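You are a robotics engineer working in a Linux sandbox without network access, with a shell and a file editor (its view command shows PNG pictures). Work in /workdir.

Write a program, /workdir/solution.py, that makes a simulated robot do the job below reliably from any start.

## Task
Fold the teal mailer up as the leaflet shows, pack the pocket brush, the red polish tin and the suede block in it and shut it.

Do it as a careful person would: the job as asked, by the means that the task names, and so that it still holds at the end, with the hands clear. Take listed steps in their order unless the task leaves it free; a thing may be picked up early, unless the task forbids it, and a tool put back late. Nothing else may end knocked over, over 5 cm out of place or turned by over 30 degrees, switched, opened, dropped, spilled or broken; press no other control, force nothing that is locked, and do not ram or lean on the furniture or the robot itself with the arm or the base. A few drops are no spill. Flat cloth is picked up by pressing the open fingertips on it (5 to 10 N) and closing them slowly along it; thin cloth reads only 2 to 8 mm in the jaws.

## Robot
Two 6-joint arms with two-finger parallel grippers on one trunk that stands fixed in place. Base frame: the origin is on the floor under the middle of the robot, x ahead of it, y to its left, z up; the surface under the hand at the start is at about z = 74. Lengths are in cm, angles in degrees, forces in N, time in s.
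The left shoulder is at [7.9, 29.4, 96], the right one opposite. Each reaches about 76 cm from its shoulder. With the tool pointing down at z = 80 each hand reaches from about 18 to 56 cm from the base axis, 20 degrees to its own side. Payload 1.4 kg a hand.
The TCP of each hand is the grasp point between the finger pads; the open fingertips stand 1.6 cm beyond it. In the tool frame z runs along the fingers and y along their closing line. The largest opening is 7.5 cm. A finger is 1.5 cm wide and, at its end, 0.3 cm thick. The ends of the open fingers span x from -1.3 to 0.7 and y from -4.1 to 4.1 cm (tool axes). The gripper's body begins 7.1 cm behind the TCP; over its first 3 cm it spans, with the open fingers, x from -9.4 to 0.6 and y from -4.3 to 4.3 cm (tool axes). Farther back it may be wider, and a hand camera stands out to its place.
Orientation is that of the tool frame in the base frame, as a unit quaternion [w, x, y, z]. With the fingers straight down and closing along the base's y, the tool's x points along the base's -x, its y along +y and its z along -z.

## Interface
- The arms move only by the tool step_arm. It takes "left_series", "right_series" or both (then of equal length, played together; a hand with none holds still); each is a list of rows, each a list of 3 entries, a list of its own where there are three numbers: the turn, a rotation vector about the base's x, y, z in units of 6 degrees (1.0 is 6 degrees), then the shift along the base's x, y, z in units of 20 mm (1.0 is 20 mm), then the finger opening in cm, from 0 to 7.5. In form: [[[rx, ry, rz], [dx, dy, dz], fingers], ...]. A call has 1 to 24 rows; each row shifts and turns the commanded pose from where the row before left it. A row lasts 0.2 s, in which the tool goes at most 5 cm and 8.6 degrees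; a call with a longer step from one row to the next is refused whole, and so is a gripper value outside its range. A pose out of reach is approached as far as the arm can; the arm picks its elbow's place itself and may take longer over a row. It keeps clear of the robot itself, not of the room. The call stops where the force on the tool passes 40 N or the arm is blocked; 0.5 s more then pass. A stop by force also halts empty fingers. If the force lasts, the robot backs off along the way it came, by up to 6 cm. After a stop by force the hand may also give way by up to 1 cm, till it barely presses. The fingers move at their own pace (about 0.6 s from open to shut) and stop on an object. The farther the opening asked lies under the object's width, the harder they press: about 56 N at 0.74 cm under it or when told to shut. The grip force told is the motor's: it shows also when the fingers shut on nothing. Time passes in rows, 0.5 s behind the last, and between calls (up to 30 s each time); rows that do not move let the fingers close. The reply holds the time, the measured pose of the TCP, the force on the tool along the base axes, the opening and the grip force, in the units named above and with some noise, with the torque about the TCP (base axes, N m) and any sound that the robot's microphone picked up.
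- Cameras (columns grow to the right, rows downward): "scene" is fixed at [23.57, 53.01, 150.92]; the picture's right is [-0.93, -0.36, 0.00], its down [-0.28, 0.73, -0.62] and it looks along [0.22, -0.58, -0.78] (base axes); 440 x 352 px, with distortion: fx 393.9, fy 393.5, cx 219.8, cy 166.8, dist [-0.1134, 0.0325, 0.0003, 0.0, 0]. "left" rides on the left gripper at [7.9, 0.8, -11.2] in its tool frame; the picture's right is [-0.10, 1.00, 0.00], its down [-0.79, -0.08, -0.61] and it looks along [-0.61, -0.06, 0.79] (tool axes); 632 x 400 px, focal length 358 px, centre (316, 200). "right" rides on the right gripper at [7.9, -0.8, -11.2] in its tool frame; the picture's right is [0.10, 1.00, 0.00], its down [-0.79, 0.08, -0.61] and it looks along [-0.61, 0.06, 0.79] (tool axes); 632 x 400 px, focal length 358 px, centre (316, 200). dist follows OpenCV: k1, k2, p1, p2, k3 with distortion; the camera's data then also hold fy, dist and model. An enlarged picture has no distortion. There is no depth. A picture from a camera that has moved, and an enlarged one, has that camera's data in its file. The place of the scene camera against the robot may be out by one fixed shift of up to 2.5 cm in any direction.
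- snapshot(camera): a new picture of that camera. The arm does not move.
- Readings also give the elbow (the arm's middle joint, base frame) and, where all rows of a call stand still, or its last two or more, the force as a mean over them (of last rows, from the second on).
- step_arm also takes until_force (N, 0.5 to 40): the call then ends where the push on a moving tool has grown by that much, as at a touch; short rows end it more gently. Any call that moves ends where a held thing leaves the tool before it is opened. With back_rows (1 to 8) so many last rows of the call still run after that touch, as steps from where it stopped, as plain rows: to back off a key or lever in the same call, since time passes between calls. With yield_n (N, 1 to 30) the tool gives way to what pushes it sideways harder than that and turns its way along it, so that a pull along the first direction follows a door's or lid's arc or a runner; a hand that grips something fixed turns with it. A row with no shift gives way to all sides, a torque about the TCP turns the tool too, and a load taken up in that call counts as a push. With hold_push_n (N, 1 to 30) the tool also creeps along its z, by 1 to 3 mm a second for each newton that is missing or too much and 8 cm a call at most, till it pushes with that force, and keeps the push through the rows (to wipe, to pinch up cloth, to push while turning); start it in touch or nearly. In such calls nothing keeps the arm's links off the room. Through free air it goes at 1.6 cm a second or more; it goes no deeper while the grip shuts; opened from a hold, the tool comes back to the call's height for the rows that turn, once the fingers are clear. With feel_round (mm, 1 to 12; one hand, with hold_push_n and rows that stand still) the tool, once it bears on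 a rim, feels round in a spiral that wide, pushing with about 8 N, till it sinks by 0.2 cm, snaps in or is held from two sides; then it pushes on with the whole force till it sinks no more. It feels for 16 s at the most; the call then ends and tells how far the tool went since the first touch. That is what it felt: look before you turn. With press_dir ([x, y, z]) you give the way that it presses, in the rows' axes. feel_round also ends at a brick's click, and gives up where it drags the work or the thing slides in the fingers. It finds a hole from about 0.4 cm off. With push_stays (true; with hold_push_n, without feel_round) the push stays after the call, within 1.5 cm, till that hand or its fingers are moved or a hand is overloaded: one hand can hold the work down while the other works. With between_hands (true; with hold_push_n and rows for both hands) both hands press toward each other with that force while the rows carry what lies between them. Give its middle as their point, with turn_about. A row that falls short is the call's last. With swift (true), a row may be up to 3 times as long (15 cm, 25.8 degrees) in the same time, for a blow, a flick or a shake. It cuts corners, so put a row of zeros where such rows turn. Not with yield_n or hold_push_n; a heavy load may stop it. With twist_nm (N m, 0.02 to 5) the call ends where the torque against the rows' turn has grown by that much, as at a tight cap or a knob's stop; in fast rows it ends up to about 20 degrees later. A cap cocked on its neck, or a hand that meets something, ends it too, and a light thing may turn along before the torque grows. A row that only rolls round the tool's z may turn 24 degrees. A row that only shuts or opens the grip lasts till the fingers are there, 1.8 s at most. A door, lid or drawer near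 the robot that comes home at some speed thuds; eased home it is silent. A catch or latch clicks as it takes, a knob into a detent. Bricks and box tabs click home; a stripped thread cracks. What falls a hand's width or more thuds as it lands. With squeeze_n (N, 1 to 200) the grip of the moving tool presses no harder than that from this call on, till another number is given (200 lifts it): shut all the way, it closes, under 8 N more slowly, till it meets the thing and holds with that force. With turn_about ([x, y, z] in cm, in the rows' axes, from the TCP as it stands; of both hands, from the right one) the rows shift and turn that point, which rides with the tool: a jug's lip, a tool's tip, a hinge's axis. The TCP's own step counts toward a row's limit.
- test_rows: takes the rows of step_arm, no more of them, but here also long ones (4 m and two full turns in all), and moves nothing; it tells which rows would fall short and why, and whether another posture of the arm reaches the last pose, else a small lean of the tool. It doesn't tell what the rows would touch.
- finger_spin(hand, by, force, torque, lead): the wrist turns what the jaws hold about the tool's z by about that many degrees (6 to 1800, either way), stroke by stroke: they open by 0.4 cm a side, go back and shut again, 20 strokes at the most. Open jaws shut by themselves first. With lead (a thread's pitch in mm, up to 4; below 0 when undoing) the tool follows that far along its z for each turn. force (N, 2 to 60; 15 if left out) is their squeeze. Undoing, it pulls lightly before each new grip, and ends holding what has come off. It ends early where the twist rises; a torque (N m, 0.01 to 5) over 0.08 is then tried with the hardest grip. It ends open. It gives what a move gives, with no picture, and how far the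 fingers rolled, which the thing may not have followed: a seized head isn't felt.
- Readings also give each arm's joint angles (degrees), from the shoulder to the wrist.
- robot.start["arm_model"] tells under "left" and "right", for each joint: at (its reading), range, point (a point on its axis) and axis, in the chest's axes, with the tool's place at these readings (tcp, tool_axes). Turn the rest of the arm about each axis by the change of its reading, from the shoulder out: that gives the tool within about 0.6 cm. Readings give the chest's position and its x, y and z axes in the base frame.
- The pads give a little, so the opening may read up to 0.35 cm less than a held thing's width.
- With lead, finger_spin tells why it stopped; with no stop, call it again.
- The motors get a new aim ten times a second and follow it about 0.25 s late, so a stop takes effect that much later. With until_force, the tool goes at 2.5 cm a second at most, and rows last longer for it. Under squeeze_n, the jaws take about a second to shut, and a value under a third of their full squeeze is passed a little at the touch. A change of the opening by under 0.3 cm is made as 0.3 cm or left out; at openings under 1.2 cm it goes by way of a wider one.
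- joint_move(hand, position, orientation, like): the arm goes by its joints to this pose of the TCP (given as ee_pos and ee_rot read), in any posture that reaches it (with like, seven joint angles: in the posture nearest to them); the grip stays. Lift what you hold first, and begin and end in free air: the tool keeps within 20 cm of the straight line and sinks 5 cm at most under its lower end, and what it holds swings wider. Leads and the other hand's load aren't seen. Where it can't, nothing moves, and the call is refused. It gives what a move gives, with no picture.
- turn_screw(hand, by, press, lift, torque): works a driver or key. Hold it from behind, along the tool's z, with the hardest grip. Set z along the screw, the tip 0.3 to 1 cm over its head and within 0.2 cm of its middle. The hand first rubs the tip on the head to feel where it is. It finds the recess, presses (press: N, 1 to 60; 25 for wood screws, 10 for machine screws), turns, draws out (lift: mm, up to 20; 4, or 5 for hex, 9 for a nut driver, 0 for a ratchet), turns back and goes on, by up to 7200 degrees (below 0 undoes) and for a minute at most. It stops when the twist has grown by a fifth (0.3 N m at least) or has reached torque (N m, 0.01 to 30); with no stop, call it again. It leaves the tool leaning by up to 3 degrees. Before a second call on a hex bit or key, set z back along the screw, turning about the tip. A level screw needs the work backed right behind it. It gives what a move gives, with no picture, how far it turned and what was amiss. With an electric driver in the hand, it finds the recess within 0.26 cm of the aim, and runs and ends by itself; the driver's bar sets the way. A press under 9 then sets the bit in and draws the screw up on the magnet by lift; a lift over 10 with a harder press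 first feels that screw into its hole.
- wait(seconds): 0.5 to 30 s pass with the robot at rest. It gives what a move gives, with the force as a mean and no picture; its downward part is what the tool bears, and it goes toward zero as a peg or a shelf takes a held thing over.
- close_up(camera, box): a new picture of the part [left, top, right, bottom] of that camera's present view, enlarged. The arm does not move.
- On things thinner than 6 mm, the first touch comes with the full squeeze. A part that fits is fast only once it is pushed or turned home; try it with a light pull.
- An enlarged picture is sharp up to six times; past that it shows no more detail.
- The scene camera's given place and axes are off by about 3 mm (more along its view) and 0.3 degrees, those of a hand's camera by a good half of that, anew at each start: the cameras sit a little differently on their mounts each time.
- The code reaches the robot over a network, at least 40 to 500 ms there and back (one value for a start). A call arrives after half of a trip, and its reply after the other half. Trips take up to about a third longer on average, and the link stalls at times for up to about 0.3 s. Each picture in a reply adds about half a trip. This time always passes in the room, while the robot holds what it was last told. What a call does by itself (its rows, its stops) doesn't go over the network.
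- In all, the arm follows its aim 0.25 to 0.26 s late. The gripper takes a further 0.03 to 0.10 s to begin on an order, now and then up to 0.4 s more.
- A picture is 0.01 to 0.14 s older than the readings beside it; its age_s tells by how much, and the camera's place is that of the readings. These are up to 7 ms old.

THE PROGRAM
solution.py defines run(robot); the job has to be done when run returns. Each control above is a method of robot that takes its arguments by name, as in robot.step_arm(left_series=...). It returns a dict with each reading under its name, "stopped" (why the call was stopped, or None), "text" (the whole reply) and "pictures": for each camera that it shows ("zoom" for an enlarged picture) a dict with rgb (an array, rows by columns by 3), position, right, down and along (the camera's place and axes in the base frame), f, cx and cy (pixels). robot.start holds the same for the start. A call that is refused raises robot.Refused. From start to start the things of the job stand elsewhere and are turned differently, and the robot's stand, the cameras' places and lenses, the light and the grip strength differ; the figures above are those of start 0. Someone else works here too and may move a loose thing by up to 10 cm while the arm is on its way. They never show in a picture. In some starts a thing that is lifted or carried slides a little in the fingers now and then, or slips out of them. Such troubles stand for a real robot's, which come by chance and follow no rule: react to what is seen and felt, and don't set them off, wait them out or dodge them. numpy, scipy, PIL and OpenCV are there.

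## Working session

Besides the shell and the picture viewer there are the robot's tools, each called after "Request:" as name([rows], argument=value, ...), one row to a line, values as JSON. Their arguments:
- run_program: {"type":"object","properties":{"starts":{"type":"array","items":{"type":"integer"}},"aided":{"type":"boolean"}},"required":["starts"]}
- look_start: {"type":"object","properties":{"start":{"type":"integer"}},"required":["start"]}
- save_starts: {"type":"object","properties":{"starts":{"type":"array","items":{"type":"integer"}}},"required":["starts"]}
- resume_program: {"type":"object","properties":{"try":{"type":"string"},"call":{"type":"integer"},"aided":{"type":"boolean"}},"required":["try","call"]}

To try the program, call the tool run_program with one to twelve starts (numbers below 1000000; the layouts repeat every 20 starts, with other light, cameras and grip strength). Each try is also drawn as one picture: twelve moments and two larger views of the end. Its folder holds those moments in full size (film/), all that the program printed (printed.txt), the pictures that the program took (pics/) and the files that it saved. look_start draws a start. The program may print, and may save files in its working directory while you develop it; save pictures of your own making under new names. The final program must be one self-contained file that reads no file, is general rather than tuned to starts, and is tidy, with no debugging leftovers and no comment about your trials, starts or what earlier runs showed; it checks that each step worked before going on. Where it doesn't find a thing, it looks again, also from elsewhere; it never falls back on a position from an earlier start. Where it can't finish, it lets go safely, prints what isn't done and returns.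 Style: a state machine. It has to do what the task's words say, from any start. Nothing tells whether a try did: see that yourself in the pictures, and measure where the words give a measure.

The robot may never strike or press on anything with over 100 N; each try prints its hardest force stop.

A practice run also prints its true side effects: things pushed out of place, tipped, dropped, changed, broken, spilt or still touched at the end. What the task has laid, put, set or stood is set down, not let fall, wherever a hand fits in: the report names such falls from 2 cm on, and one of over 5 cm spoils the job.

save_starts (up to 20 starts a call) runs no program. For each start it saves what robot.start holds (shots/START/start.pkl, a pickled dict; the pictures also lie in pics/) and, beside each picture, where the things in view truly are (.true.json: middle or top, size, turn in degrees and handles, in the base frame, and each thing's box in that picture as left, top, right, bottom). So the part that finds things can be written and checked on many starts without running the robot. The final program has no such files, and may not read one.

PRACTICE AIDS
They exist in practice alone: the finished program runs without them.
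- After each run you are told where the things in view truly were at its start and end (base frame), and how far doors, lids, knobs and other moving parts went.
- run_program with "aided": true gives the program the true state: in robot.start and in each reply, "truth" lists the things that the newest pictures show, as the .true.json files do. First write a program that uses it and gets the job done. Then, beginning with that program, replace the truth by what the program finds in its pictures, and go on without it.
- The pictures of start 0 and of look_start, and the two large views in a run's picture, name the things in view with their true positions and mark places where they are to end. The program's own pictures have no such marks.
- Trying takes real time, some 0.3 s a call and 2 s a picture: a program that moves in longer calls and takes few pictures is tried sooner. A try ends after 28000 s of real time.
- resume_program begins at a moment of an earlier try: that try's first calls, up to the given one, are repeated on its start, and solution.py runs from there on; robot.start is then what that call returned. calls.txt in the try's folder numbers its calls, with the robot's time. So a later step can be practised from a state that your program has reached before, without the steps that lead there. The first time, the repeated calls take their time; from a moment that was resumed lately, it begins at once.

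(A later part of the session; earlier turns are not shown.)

```bash
cd /workdir; cat dev/src/i_pack.py
```

```text
# ---------------------------------------------------------------- handling the things

GRIP_HEIGHT, GRIP_SQUEEZE = 0.85, 20
PACKING_LEAN = 38  # takes the fingers over the front wall and keeps the gripper off the upright lid
WORK_AREAS = ((0, 58, 28), (37, 55, 35))  # from x, to x, half width
# Room that a grasp must have and should have to card, things, stand, table and what stands behind it.
LEAST_ROOMS, GOOD_ROOMS = np.array([-0.7, 0.7, 1.0, 0.4, -3.0]), np.array([1.5, 1.8, 2.5, 0.4, 2.0])

# held is the pose that the thing will have in the hand's frame.
Grasp = namedtuple('Grasp', 'cost hand place R lean width opening held')


def way_out(R):
    return unit(Z - R[:, 2])


def awkwardness(bench, hand, place, R, opening, obstacles):
    """How hard it is for the hand to come down to this pose; infinite where it cannot."""
    angles = [hand.joints_for(place + distance * way_out(R), R) for distance in (0, 3, 8)]
    if any(q is None or joint_room(q) < 1 for q in angles):
        return np.inf
    rooms = np.min([bench.rooms(hand, q, opening, obstacles)[1:] for q in angles], axis=0)
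    lack = np.maximum(0, GOOD_ROOMS - rooms) * [1, 2, 1, 1, 0.5]
    return lack @ lack + max(0, 1 - min(map(joint_room, angles)) / 15) if (rooms > LEAST_ROOMS).all() else np.inf


def grasps(bench, thing, pose, leans, skews=(0,), rolls=(0,), lengthwise=False):
    """The ways to grip the thing at this pose, the best first."""
    sides = range(0, 360, 20) if thing.round else range(0, 360, 90 if lengthwise and thing.size[0] < 6.5 else 180)
    found, obstacles, boxed = [], bench.surroundings(thing), in_box(bench, pose[0])
    place = pose[0] + (GRIP_HEIGHT - thing.size[2] / 2) * Z
    for hand, side, skew, lean, roll in itertools.product(bench.hands.values(), sides, (0,) if thing.round else skews,
                                                          leans, rolls):
        out, width = pose[1] @ level(side), thing.size[0 if side % 180 else 1]
        square = slanted(out, lean, out)
        R = turn(skew * Z) @ turn(roll * out) @ square
        for spare in (1.8, 1.1) if boxed else (2.8, 1.6):
            opening = min(OPEN, width + spare + abs(skew) / 30)
            grip = place + max(0, lowest_corner(R, opening) + 0.25 - GRIP_HEIGHT) * Z
            if boxed and not all(in_box(bench, grip + way * (opening / 2 + 0.7) * R[:, 1]) for way in (1, -1)):
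                continue
            cost = (awkwardness(bench, hand, grip, R, opening, obstacles) + abs(skew) / 15 + abs(roll) / 6
                    + abs(lean - leans[0]) / 25 + 1.5 / (opening - width))
            if cost < np.inf:
                held = square.T @ (pose[0] - grip), square.T @ pose[1]
                found.append(Grasp(cost, hand, grip, R, lean, width, opening, held))
    return sorted(found, key=lambda grasp: grasp.cost)


def packing_grasp(bench, thing, pose):
    leans, boxed = (PACKING_LEAN, PACKING_LEAN - 3, PACKING_LEAN + 3), in_box(bench, pose[0])
    options = grasps(bench, thing, pose, leans, *(((0,), (0, -10, 10)) if boxed else ((0, -12, 12),)))
    return options[0] if options and options[0].cost < (14 if boxed else 4) else None


def in_box(bench, place):
    return (abs(bench.mailer.own(place)[:2]) < [4.9, 7.9]).all() and bench.mailer['front'] > 45


def locate(bench, thing):
    """Looks for the thing where it was, then round about there, then all over the table; returns a close picture."""
    def view(distance):
        hands = sorted(bench.hands.values(), key=lambda hand: -hand.side * thing.pose[0][1])
        views = (bench.views(hand, thing.pose[0], distance, (10, 50, 90), (10, 25, 35)) for hand in hands)
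        return list(itertools.islice(itertools.chain.from_iterable(views), 1))

    for _ in range(3):
        pictures = view(27) if thing.pose else []
        pose = thing.find(pictures, bench.table)
        if pose and np.linalg.norm(pose[0] - thing.pose[0]) < 5:
            thing.pose = pose
            return pictures
        pose = pose or thing.pose and thing.find(view(42), bench.table)
        thing.pose = pose or thing.find(search_table(bench), bench.table)
        if not thing.pose:
            break
    raise Setback(f'the {thing.name} is not in sight')


def pick_up(bench, thing, grasp, pictures):
    """Grips the thing, which the pictures show, and lifts it a little."""
    hand, out = grasp.hand, way_out(grasp.R)
    hand.finger = 0.0
    bench.travel(hand, grasp.place + 8 * out, grasp.R, grasp.opening)
    judges = [thing.judge(picture, bench.mailer) for picture in [bench.picture(hand)] + pictures]
    score, seen = thing.fitted(judges[:1], thing.pose, (X, Y), Z)
    if score < -0.1 or score > 0.3 and np.linalg.norm(seen[0] - thing.pose[0]) > 1.5:
        raise Setback(f'the {thing.name} has been moved')
    place = grasp.place + thing.fitted(judges, thing.pose, (X, Y), Z)[1][0] - thing.pose[0]
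    bench.move(hand, Stop(place + 3 * out))
    bench.move(hand, Stop(place), pace=1)
    bench.move(hand, Stop(opening=0), *[PAUSE] * 5, squeeze_n=GRIP_SQUEEZE)
    bench.loads[hand] = thing, grasp.held
    if not 1.2 < hand.gap < grasp.width + 0.35:
        let_go(bench, hand)
        raise Setback(f'the fingers missed the {thing.name}')
    bench.move(hand, Stop(place + Z), Stop(place + 4.5 * out), pace=1.2)


def resting(thing, held, R, spot):
    """The hand's place at which the thing in it rests on the spot."""
    points = thing.points(held) @ R.T
    return spot - [*points[:, :2].mean(axis=0), points[:, 2].min()]


def let_go(bench, hand, spare=1.6):
    """Opens the fingers by so much and draws them up from the thing."""
    (thing, held), (place, R) = bench.loads.pop(hand), hand.pose
    x, y, _ = place + R @ held[0]
    thing.pose = thing.lying(x, y, bearing(R @ held[1] @ X))
    bench.move(hand, Stop(opening=min(OPEN, hand.gap + spare), push=NO_PUSH), PAUSE, PAUSE, squeeze_n=FULL_SQUEEZE)
    bench.move(hand, Stop(hand.goal[0] + 2 * Z), pace=1)


def blank_way(bench):
    """Points of the table that the mailer covers or has yet to be shoved across."""
    if bench.mailer['back'] > 45:
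        return bench.mailer.points()
    way = on_the_way(bench.mailer, steps_to(bench.mailer, sideways_goal(bench)), 10)
    return np.vstack([mailer.points()[::2] for mailer in way])


def in_work_area(points):
    return any(((points[:, 0] > near) & (points[:, 0] < far) & (abs(points[:, 1]) < half)).any()
               for near, far, half in WORK_AREAS)


def in_the_way(bench, thing):
    if lies_sideways(bench):
        return in_work_area(thing.points())
    return cdist(thing.points(), blank_way(bench)).min() < 3.5


def parking(bench, thing, grasp):
    """The hand's pose for setting the thing down out of the way and handy for packing, or None."""
    obstacles, taken, options = bench.surroundings(thing), cKDTree(blank_way(bench)), []
    for x, y, angle in itertools.product(range(24, 64, 3), range(-49, 50, 3), range(90, 271, 30)):
        R = slanted(level(angle), grasp.lean, level(angle))
        place = resting(thing, grasp.held, R, vec(x, y, TABLE))
        pose = place + R @ grasp.held[0], R @ grasp.held[1]
        near = np.linalg.norm(pose[0] - thing.pose[0]) + abs(angle - 180) / 6
        options.append((near + 100 * in_work_area((thing.points(pose) - pose[0]) * 1.3 + pose[0]), place, R, pose))
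    for _, place, R, pose in sorted(options, key=lambda option: option[0]):
        points = thing.points(pose)
        if (bench.table.margin(points) > 3 and bench.table.room(points) > 5 and taken.query(points)[0].min() > 5
                and room_between(np.pad(points, ((0, 0), (0, 1))), obstacles[2]) > 4
                and awkwardness(bench, grasp.hand, place, R, grasp.opening, obstacles) < 0.4
                and packing_grasp(bench, thing, pose)):
            return place, R
    return None


def set_down(bench, hand, place, R):
    bench.travel(hand, place + 4.5 * way_out(R), R, 0)
    bench.move(hand, Stop(place + Z), Stop(place - 0.1 * Z), pace=1)
    let_go(bench, hand)
    bench.move(hand, Stop(place + 8 * way_out(R)))


def drag(bench, thing, goal):
    """Slides the thing toward the goal, with the fingertips pressing on its top."""
    step = (goal - thing.pose[0]) * [1, 1, 0]
    step *= min(1, 12 / np.linalg.norm(step))
    top, obstacles = thing.pose[0] + (thing.size[2] / 2 + 0.3) * Z + 0.6 * unit(step), bench.surroundings(thing)
    options = [(hand, slanted(level(angle), lean, level(angle))) for hand in bench.hands.values()
               for angle in range(0, 360, 20) for lean in (20, 38, 49)]
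    costs = [sum(awkwardness(bench, hand, place, R, 0, obstacles) for place in (top, top + step)) for hand, R in options]
    if min(costs) == np.inf:
        raise Setback(f'the {thing.name} is out of reach')
    hand, R = options[np.argmin(costs)]
    hand.finger = 0.0
    bench.travel(hand, top + 8 * way_out(R), R, 0)
    bench.move(hand, Stop(top + Z))
    bench.move(hand, Stop(top, push=-6 * Z), Stop(top + step, push=2 * unit(step) - 6 * Z), Stop(push=NO_PUSH),
               Stop(top + step + 8 * way_out(R)), pace=1)
    thing.pose = thing.pose[0] + step, thing.pose[1]


def put_aside(bench, thing, pictures):
    """Moves the thing to where it is out of the way and can be gripped for packing."""
    options = grasps(bench, thing, thing.pose, (20, 5, 32, 40, 46), (0, -20, 20), (0, -10, 10), lengthwise=True)
    for hand in dict.fromkeys(grasp.hand for grasp in options):
        grasp = next(grasp for grasp in options if grasp.hand is hand)
        spot = parking(bench, thing, grasp)
        if spot:
            pick_up(bench, thing, grasp, pictures)
            set_down(bench, hand, *spot)
            return
    if in_box(bench, thing.pose[0]):
        drag(bench, thing, bench.mailer.at(vec(0.5, 0.6 * bench.mailer.own(thing.pose[0])[1], 0)))
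    else:
        drag(bench, thing, vec(40, 38 if thing.pose[0][1] > 0 else -38, TABLE))


# ---------------------------------------------------------------- packing

# Where the things lie in the box, side by side, so that wings and tuck flap find room along the walls.
SLOTS = {'pocket brush': 4.7, 'red polish tin': -0.3, 'suede block': -4.8}
FINGER_ROOM, WIDEST = 0.6, 6.8
COMING_DOWN, STAYING = 0.5, 1.1  # toward the back wall, which lines a long thing up


def views_into_box(bench):
    """A picture from each side; each hand's calibration is shifted so that both see the box at one place."""
    pictures, places = [], []
    for hand in bench.hands.values():
        bench.home(bench.other(hand))
        for picture in itertools.islice(bench.views(hand, bench.mailer.at(2 * Z), 31, (70, 40), (0, 10, 20)), 1):
            if bench.follow([picture], {}):
                pictures.append(picture)
                places.append(bench.mailer.place)
    if not pictures or np.linalg.norm(places[0] - places[-1]) > 1.8:
        raise Setback('the box has been moved')
    for picture, place in zip(pictures, places):
        picture.camera.hand.errors[6:9] += np.mean(places, axis=0) - place
        picture.develop()
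    bench.follow(pictures, {})
    return pictures


def inspect_box(bench):
    """Notes which things lie well in the box, and returns the pictures; what lies under another thing stays noted."""
    pictures = views_into_box(bench)
    bench.packed = [thing for thing in bench.packed if any(
        np.linalg.norm(other.pose[0] - thing.pose[0] - 1.8 * Z) < 1.6 for other in bench.things if other.pose)]
    for thing in bench.things:
        if thing in bench.packed or not thing.pose or np.linalg.norm(thing.pose[0] - bench.mailer.place) > 20:
            continue
        judges = [thing.judge(picture, bench.mailer, bench.mailer.at(Z)) for picture in pictures]
        guesses = [thing.lying(*bench.mailer.at(vec(a, b, 0))[:2], bench.mailer['heading'] + angle, CARD)
                   for a in (-2, 0.4, 2.8) for b in np.arange(-6, 6.1, 1.2) for angle in range(0, 180, 30)]
        guess = max([thing.pose] + guesses, key=lambda pose: sum(judge(pose) for judge in judges))
        score, pose = thing.fitted(judges, guess, (X, Y), Z)
        if score > 0.3 * len(judges):
            thing.pose, points = pose, bench.mailer.own(thing.points(pose))
            if abs(points[:, 1]).max() < 6.9 and -4.5 < points[:, 0].min() and points[:, 0].max() < 5.3:
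                bench.packed.append(thing)
    return pictures


def slot(bench, thing):
    """Where in the box the thing comes down and where it stays: beside the others if there is room, else on them."""
    wanted, half = SLOTS[thing.name], thing.size[1] / 2
    spans = [bench.mailer.own(other.points())[:, 1] for other in bench.packed]
    free = [(b, min([2.0] + [max(span.min() - b, b - span.max()) - half for span in spans]))
            for b in np.arange(half - WIDEST, WIDEST - half + 0.01, 0.1)]
    free = [(b, room) for b, room in free if room > FINGER_ROOM]
    if not free:
        base = max(bench.packed, key=lambda other: other.size[1])
        on_top = vec(COMING_DOWN, np.clip(bench.mailer.own(base.pose[0])[1], -3.5, 3.5), CARD + base.size[2])
        return on_top, on_top
    b = min(free, key=lambda entry: abs(entry[0] - wanted) - 1.5 * min(entry[1], 1.2))[0]
    return vec(COMING_DOWN, b, CARD), vec(STAYING, np.clip(b, half - 6.1, 6.1 - half), CARD)


def pack(bench, thing, grasp, pictures):
    hand, watcher = grasp.hand, bench.other(grasp.hand)
    down, end = slot(bench, thing)
    upright = slanted(-X, grasp.lean, -X)
    roll = np.sign(down[1]) * np.interp(abs(down[1]) + thing.size[1] / 2, [4.8, WIDEST], [0, 15])
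    R, over = turn(roll * X) @ upright, vec(-1.2, down[1], 6.6)
    end = end - thing.size[2] / 2 * sin(roll) * Y
    came_from_box = in_box(bench, thing.pose[0])
    pick_up(bench, thing, grasp, pictures)
    if came_from_box:
        bench.move(hand, Stop(hand.goal[0] + 2.5 * Z))
    else:
        bench.fly(hand, resting(thing, grasp.held, upright, vec(-2, 17 * hand.side, 4.5)), upright, 0)
    bench.look(watcher, bearings=(90,))
    if not came_from_box:
        bench.go(hand, Stop(resting(thing, grasp.held, upright, vec(-2, 12 * hand.side, 6.8)), upright))
    bench.go(hand, Stop(resting(thing, grasp.held, R, over), R))

    views = [bench.picture(watcher), bench.picture(hand)]
    bench.follow(views[:1], {})
    place, axes = hand.pose
    carried = place + axes @ grasp.held[0], axes @ grasp.held[1]
    score, seen = thing.fitted([thing.judge(view, bench.mailer, carried[0]) for view in views], carried,
                               (axes[:, 0], axes[:, 2]), axes[:, 1])
    held = (axes.T @ (seen[0] - place), axes.T @ seen[1]) if score > 0.5 else grasp.held
    bench.loads[hand] = thing, held
    if np.linalg.norm(held[0] - grasp.held[0]) > 1.3 or np.linalg.norm(turn_between(held[1], grasp.held[1])) > 22:
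        raise Setback(f'the {thing.name} has slid in the fingers')

    def at(spot):
        return resting(thing, held, R, spot)

    bench.go(hand, Stop(at(vec(*down[:2], 6.2))), Stop(at(down + 0.5 * Z)), Stop(at(end + 0.3 * Z)),
             Stop(at(end - 0.1 * Z)), pace=0.8)
    let_go(bench, hand, spare=0.9)
    thing.pose = thing.pose[0] + end[2] * Z, thing.pose[1]
    bench.go(hand, Stop(at(end + vec(-0.3, 0, 6))), Stop(at(end + vec(-4, 0, 9))))


def put_down_load(bench, hand):
    """Sets down what the hand carries, clear of the box, or notes where it lost it."""
    thing, held = bench.loads[hand]
    place, R = hand.goal
    if hand.gap < 1.2:
        let_go(bench, hand)
        return
    if np.linalg.norm(place - bench.mailer.place) < 16:
        bench.move(hand, Stop(place + max(0, TABLE + 8.5 - place[2]) * Z))
    thing.pose = place + R @ held[0], R @ held[1]
    lean = np.degrees(np.arccos(-R[2, 2]))
    spot = parking(bench, thing, Grasp(0, hand, place, R, lean, hand.gap, min(OPEN, hand.gap + 1.6), held))
    set_down(bench, hand, *(spot or (resting(thing, held, R, vec(*thing.pose[0][:2], TABLE)), R)))
```

```bash
cd /workdir && ls dev dev/src && wc -l dev/src/* && cat dev/src/j_close.py
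```

```text
dev:
b.sh
blank.py
cal1.py
cal2.py
cal3.py
cal4.py
calfit.pkl
collect.py
d.sh
dry.py
ed.py
fake.py
k.py
kin.py
kin0.py
lib.py
lid2d.py
lidtest.py
load.py
model.py
mont.py
mount.py
off.py
old
overlay.py
reach.py
search.py
shape.py
show.py
sk2.py
sk3.py
sk4.py
skills.py
src
sum.sh
tips.py
top.py
tr.sh
v.sh

dev/src:
a_base.py
b_mailer.py
c_room.py
d_sight.py
e_find.py
f_bench.py
g_prepare.py
h_fold.py
i_pack.py
j_close.py
k_job.py
z_dev.py
   308 dev/src/a_base.py
   140 dev/src/b_mailer.py
    49 dev/src/c_room.py
   263 dev/src/d_sight.py
   220 dev/src/e_find.py
   251 dev/src/f_bench.py
   174 dev/src/g_prepare.py
   369 dev/src/h_fold.py
   309 dev/src/i_pack.py
   117 dev/src/j_close.py
   281 dev/src/k_job.py
   129 dev/src/z_dev.py
  2610 total


# ---------------------------------------------------------------- wings, tuck flap and lid

LID, WING_CREASE, WING = 9.39, 7.25, 4.37
WING_SET = 95  # a wing that leans in this much passes both the side wall and the things in the box


def lid_axes(mailer):
    """A point of the lid's crease, the direction up the lid and the direction in which it shuts."""
    slope = mailer['back'] - 90 + mailer['lid']
    return (vec(4.85 + 5.19 * cos(mailer['back']), 0, CARD / 2 + 5.19 * sin(mailer['back'])),
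            vec(-sin(slope), 0, cos(slope)), vec(-cos(slope), 0, -sin(slope)))


def pinch_wing(bench, hand):
    """Pushes the wing round with one finger, the other behind the lid, and pinches it flat; it stays pinched."""
    (crease, up, inward), out, gap = lid_axes(bench.mailer), hand.side * Y, 3.3
    R = pointing(-out * sin(52) - up * cos(52), up)
    arc = Arc(crease + 5.4 * up + WING_CREASE * out - gap / 2 * inward, out, inward, 2.8, R, 0.0)
    pinch, wing = crease + 5.4 * up + 4.7 * out, part(hand.side, 'wing')

    def slip_off(bench, hand):
        bench.go(hand, Stop(push=NO_PUSH), *(Stop(pinch + 0.4 * width * inward, opening=width)
                                             for width in (1.3, 2.5, 3.7, 5, 6.2, 6.2)), squeeze_n=FULL_SQUEEZE)
        bench.go(hand, Stop(pinch + 2.5 * inward + 9 * out + 3 * Z))
        bench.expect({wing: 92})

    bench.fly(hand, arc.place(-35) + 6 * out + 2 * Z, R, gap)
    bench.go(hand, Stop(arc.place(-35)))
    hand.finger = np.sign(R[:, 1] @ inward) * gap / 2
    bench.go(hand, *arc.stops(-35, 90, ramp([-10, 15], [0, 5]), step=16), pace=1)
    bench.go(hand, Stop(arc.place(90) - 2.3 * out, push=1.25 * arc.outward(215)), pace=0.8)
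    hand.finger = 0.0
    bench.take_hold(hand, 'wing', slip_off)
    bench.go(hand, *(Stop(pinch + (width / 2 - 0.3) * inward, None, width, NO_PUSH) for width in (2.6, 1.9, 1.2)),
             Stop(pinch, opening=0), PAUSE, PAUSE, PAUSE, squeeze_n=12)
    bench.expect({wing: 172})


def spread_wing(bench, hand, angle):
    """Pushes a wing that leans in too far back to the angle, where its crease's friction then holds it."""
    (crease, up, inward), out = lid_axes(bench.mailer), hand.side * Y
    R = pointing(-inward * sin(50) - up * cos(50), out)
    end = crease + 5.4 * up + 3 * inward + (WING_CREASE + WING * cos(angle) - 0.68) * out
    bench.fly(hand, end - 2 * out - 6 * R[:, 2], R, 0)
    bench.go(hand, Stop(end - 2 * out))
    bench.go(hand, Stop(end - 0.3 * out), Stop(end), PAUSE, PAUSE, Stop(end - 1.5 * out), pace=0.35)
    bench.go(hand, Stop(end - 2 * out - 7 * R[:, 2]))
    bench.expect({part(hand.side, 'wing'): WING_SET})


def hold_lid(bench, hand):
    """Holds lid and box by the wing on the hand's side, pinched flat."""
    if bench.holds_by(hand, 'wing'):
        return
    other = bench.other(hand)
    hold_wall(bench, other)
    pinch_wing(bench, hand)
    bench.release(other)
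    bench.go(hand, PAUSE, Stop(push=-6 * Z), PAUSE, squeeze_n=20)
    bench.look(other, {'lid': (-5, 25)})


def fold_tuck(bench, hand):
    """Folds the tuck flap so far that it stays short of square: its spring then keeps the lid shut."""
    (crease, up, inward), out = lid_axes(bench.mailer), hand.side * Y
    arc = Arc(crease + LID * up + 2.5 * out, up, inward, 3.6, pointing(-out * sin(52) - Z * cos(52), -Z), 0.5)
    bench.fly(hand, arc.place(-27) + 7 * out + 2 * Z, arc.R, 0)
    bench.go(hand, Stop(arc.place(-27)))
    bench.sweep(hand, arc, (-20, -2, 16, 34, 52, 70, 88, 104, 120), ramp([-10, 15], [0, 12]), gain=0.7, most=18)
    bench.go(hand, *arc.stops(120, 40, step=20), Stop(arc.place(25) + 7 * out + 4 * Z))
    bench.expect({'tuck': 66})


def shut_lid(bench, hand):
    """Steers the tuck flap in behind the front wall and presses the lid down; returns the lid's angle as felt."""
    def straddle(on_lid, on_flap, push=NO_PUSH):
        fingers = np.cross(Y, unit(on_lid - on_flap))
        fingers *= -np.sign(fingers[2])
        return Stop((on_lid + on_flap) / 2, pointing(fingers * cos(20) - hand.side * Y * sin(20), hand.side * Y),
                    min(OPEN, np.linalg.norm(on_lid - on_flap)), push)

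    def steering(lid, tuck, slack=0.0, down=5.4):
        """One fingertip behind the lid and one before the flap hold both at these angles."""
        crease, up, inward = lid_axes(bench.mailer.but({'lid': lid}))
        reach, rise = np.interp(lid, [25, 55], [2.4, 3.0]), np.interp(lid, [15, 60], [13, 38])
        on_flap = crease + LID * up + reach * (up * cos(tuck) + inward * sin(tuck)) + vec(0.15, 0, -0.15)
        across = vec(cos(rise), 0, sin(rise))
        gap = slack - (0.25 + reach * sin(tuck)) / (across @ inward)
        return straddle(on_flap + gap * across, on_flap, down * vec(np.interp(lid, [25, 55], [0, 0.13]), 0, -1))

    def pressing(lid, push, rise=-8, distance=6.5):
        crease, up, inward = lid_axes(bench.mailer.but({'lid': lid}))
        on_lid = crease + distance * up - 0.25 * inward
        return straddle(on_lid, on_lid - 5 * vec(cos(rise), 0, sin(rise)), push)

    lid, tuck = bench.mailer['lid'], bench.mailer['tuck']
    if lid < 70:
        place, R, opening, _ = steering(lid, tuck, 1.3, 0)
        bench.fly(hand, place + 5 * Z, R, opening)
        bench.go(hand, Stop(place + 0.5 * Z))
        upright = min(lid, 0)
        bench.go(hand, steering((lid + upright) / 2 + 2, (tuck + 116) / 2, 1.3, 2), steering(upright + 6, 116, 0.4), PAUSE,
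                 *(steering(angle, np.interp(angle, [20, 62], [116, 119.5])) for angle in np.linspace(upright + 15, 62, 6)),
                 PAUSE, pace=0.7)
        bench.go(hand, steering(70, 116.5), PAUSE, pace=0.5)
        bench.go(hand, pressing(73, -2 * Z, 5, 6), PAUSE, PAUSE)
    else:
        bench.fly(hand, pressing(73, NO_PUSH).place + 5 * Z, *pressing(73, NO_PUSH)[1:3])
    bench.go(hand, pressing(73, -2 * Z))
    bench.go(hand, *(stop for angle in (80, 86, 91) for stop in (pressing(angle, -2 * Z), PAUSE)), pace=0.5)
    bench.go(hand, Stop(push=-7 * Z), PAUSE, PAUSE)
    reached = 91 - np.degrees(max(0, hand.pose[0][2] - hand.goal[0][2]) / 6.5)
    bench.go(hand, Stop(push=NO_PUSH), Stop(vec(-3, 0, 12)), pace=0.7)
    bench.expect({'lid': reached, 'tuck': 179 - reached, part(LEFT, 'wing'): 90, part(RIGHT, 'wing'): 90})
    return reached
```

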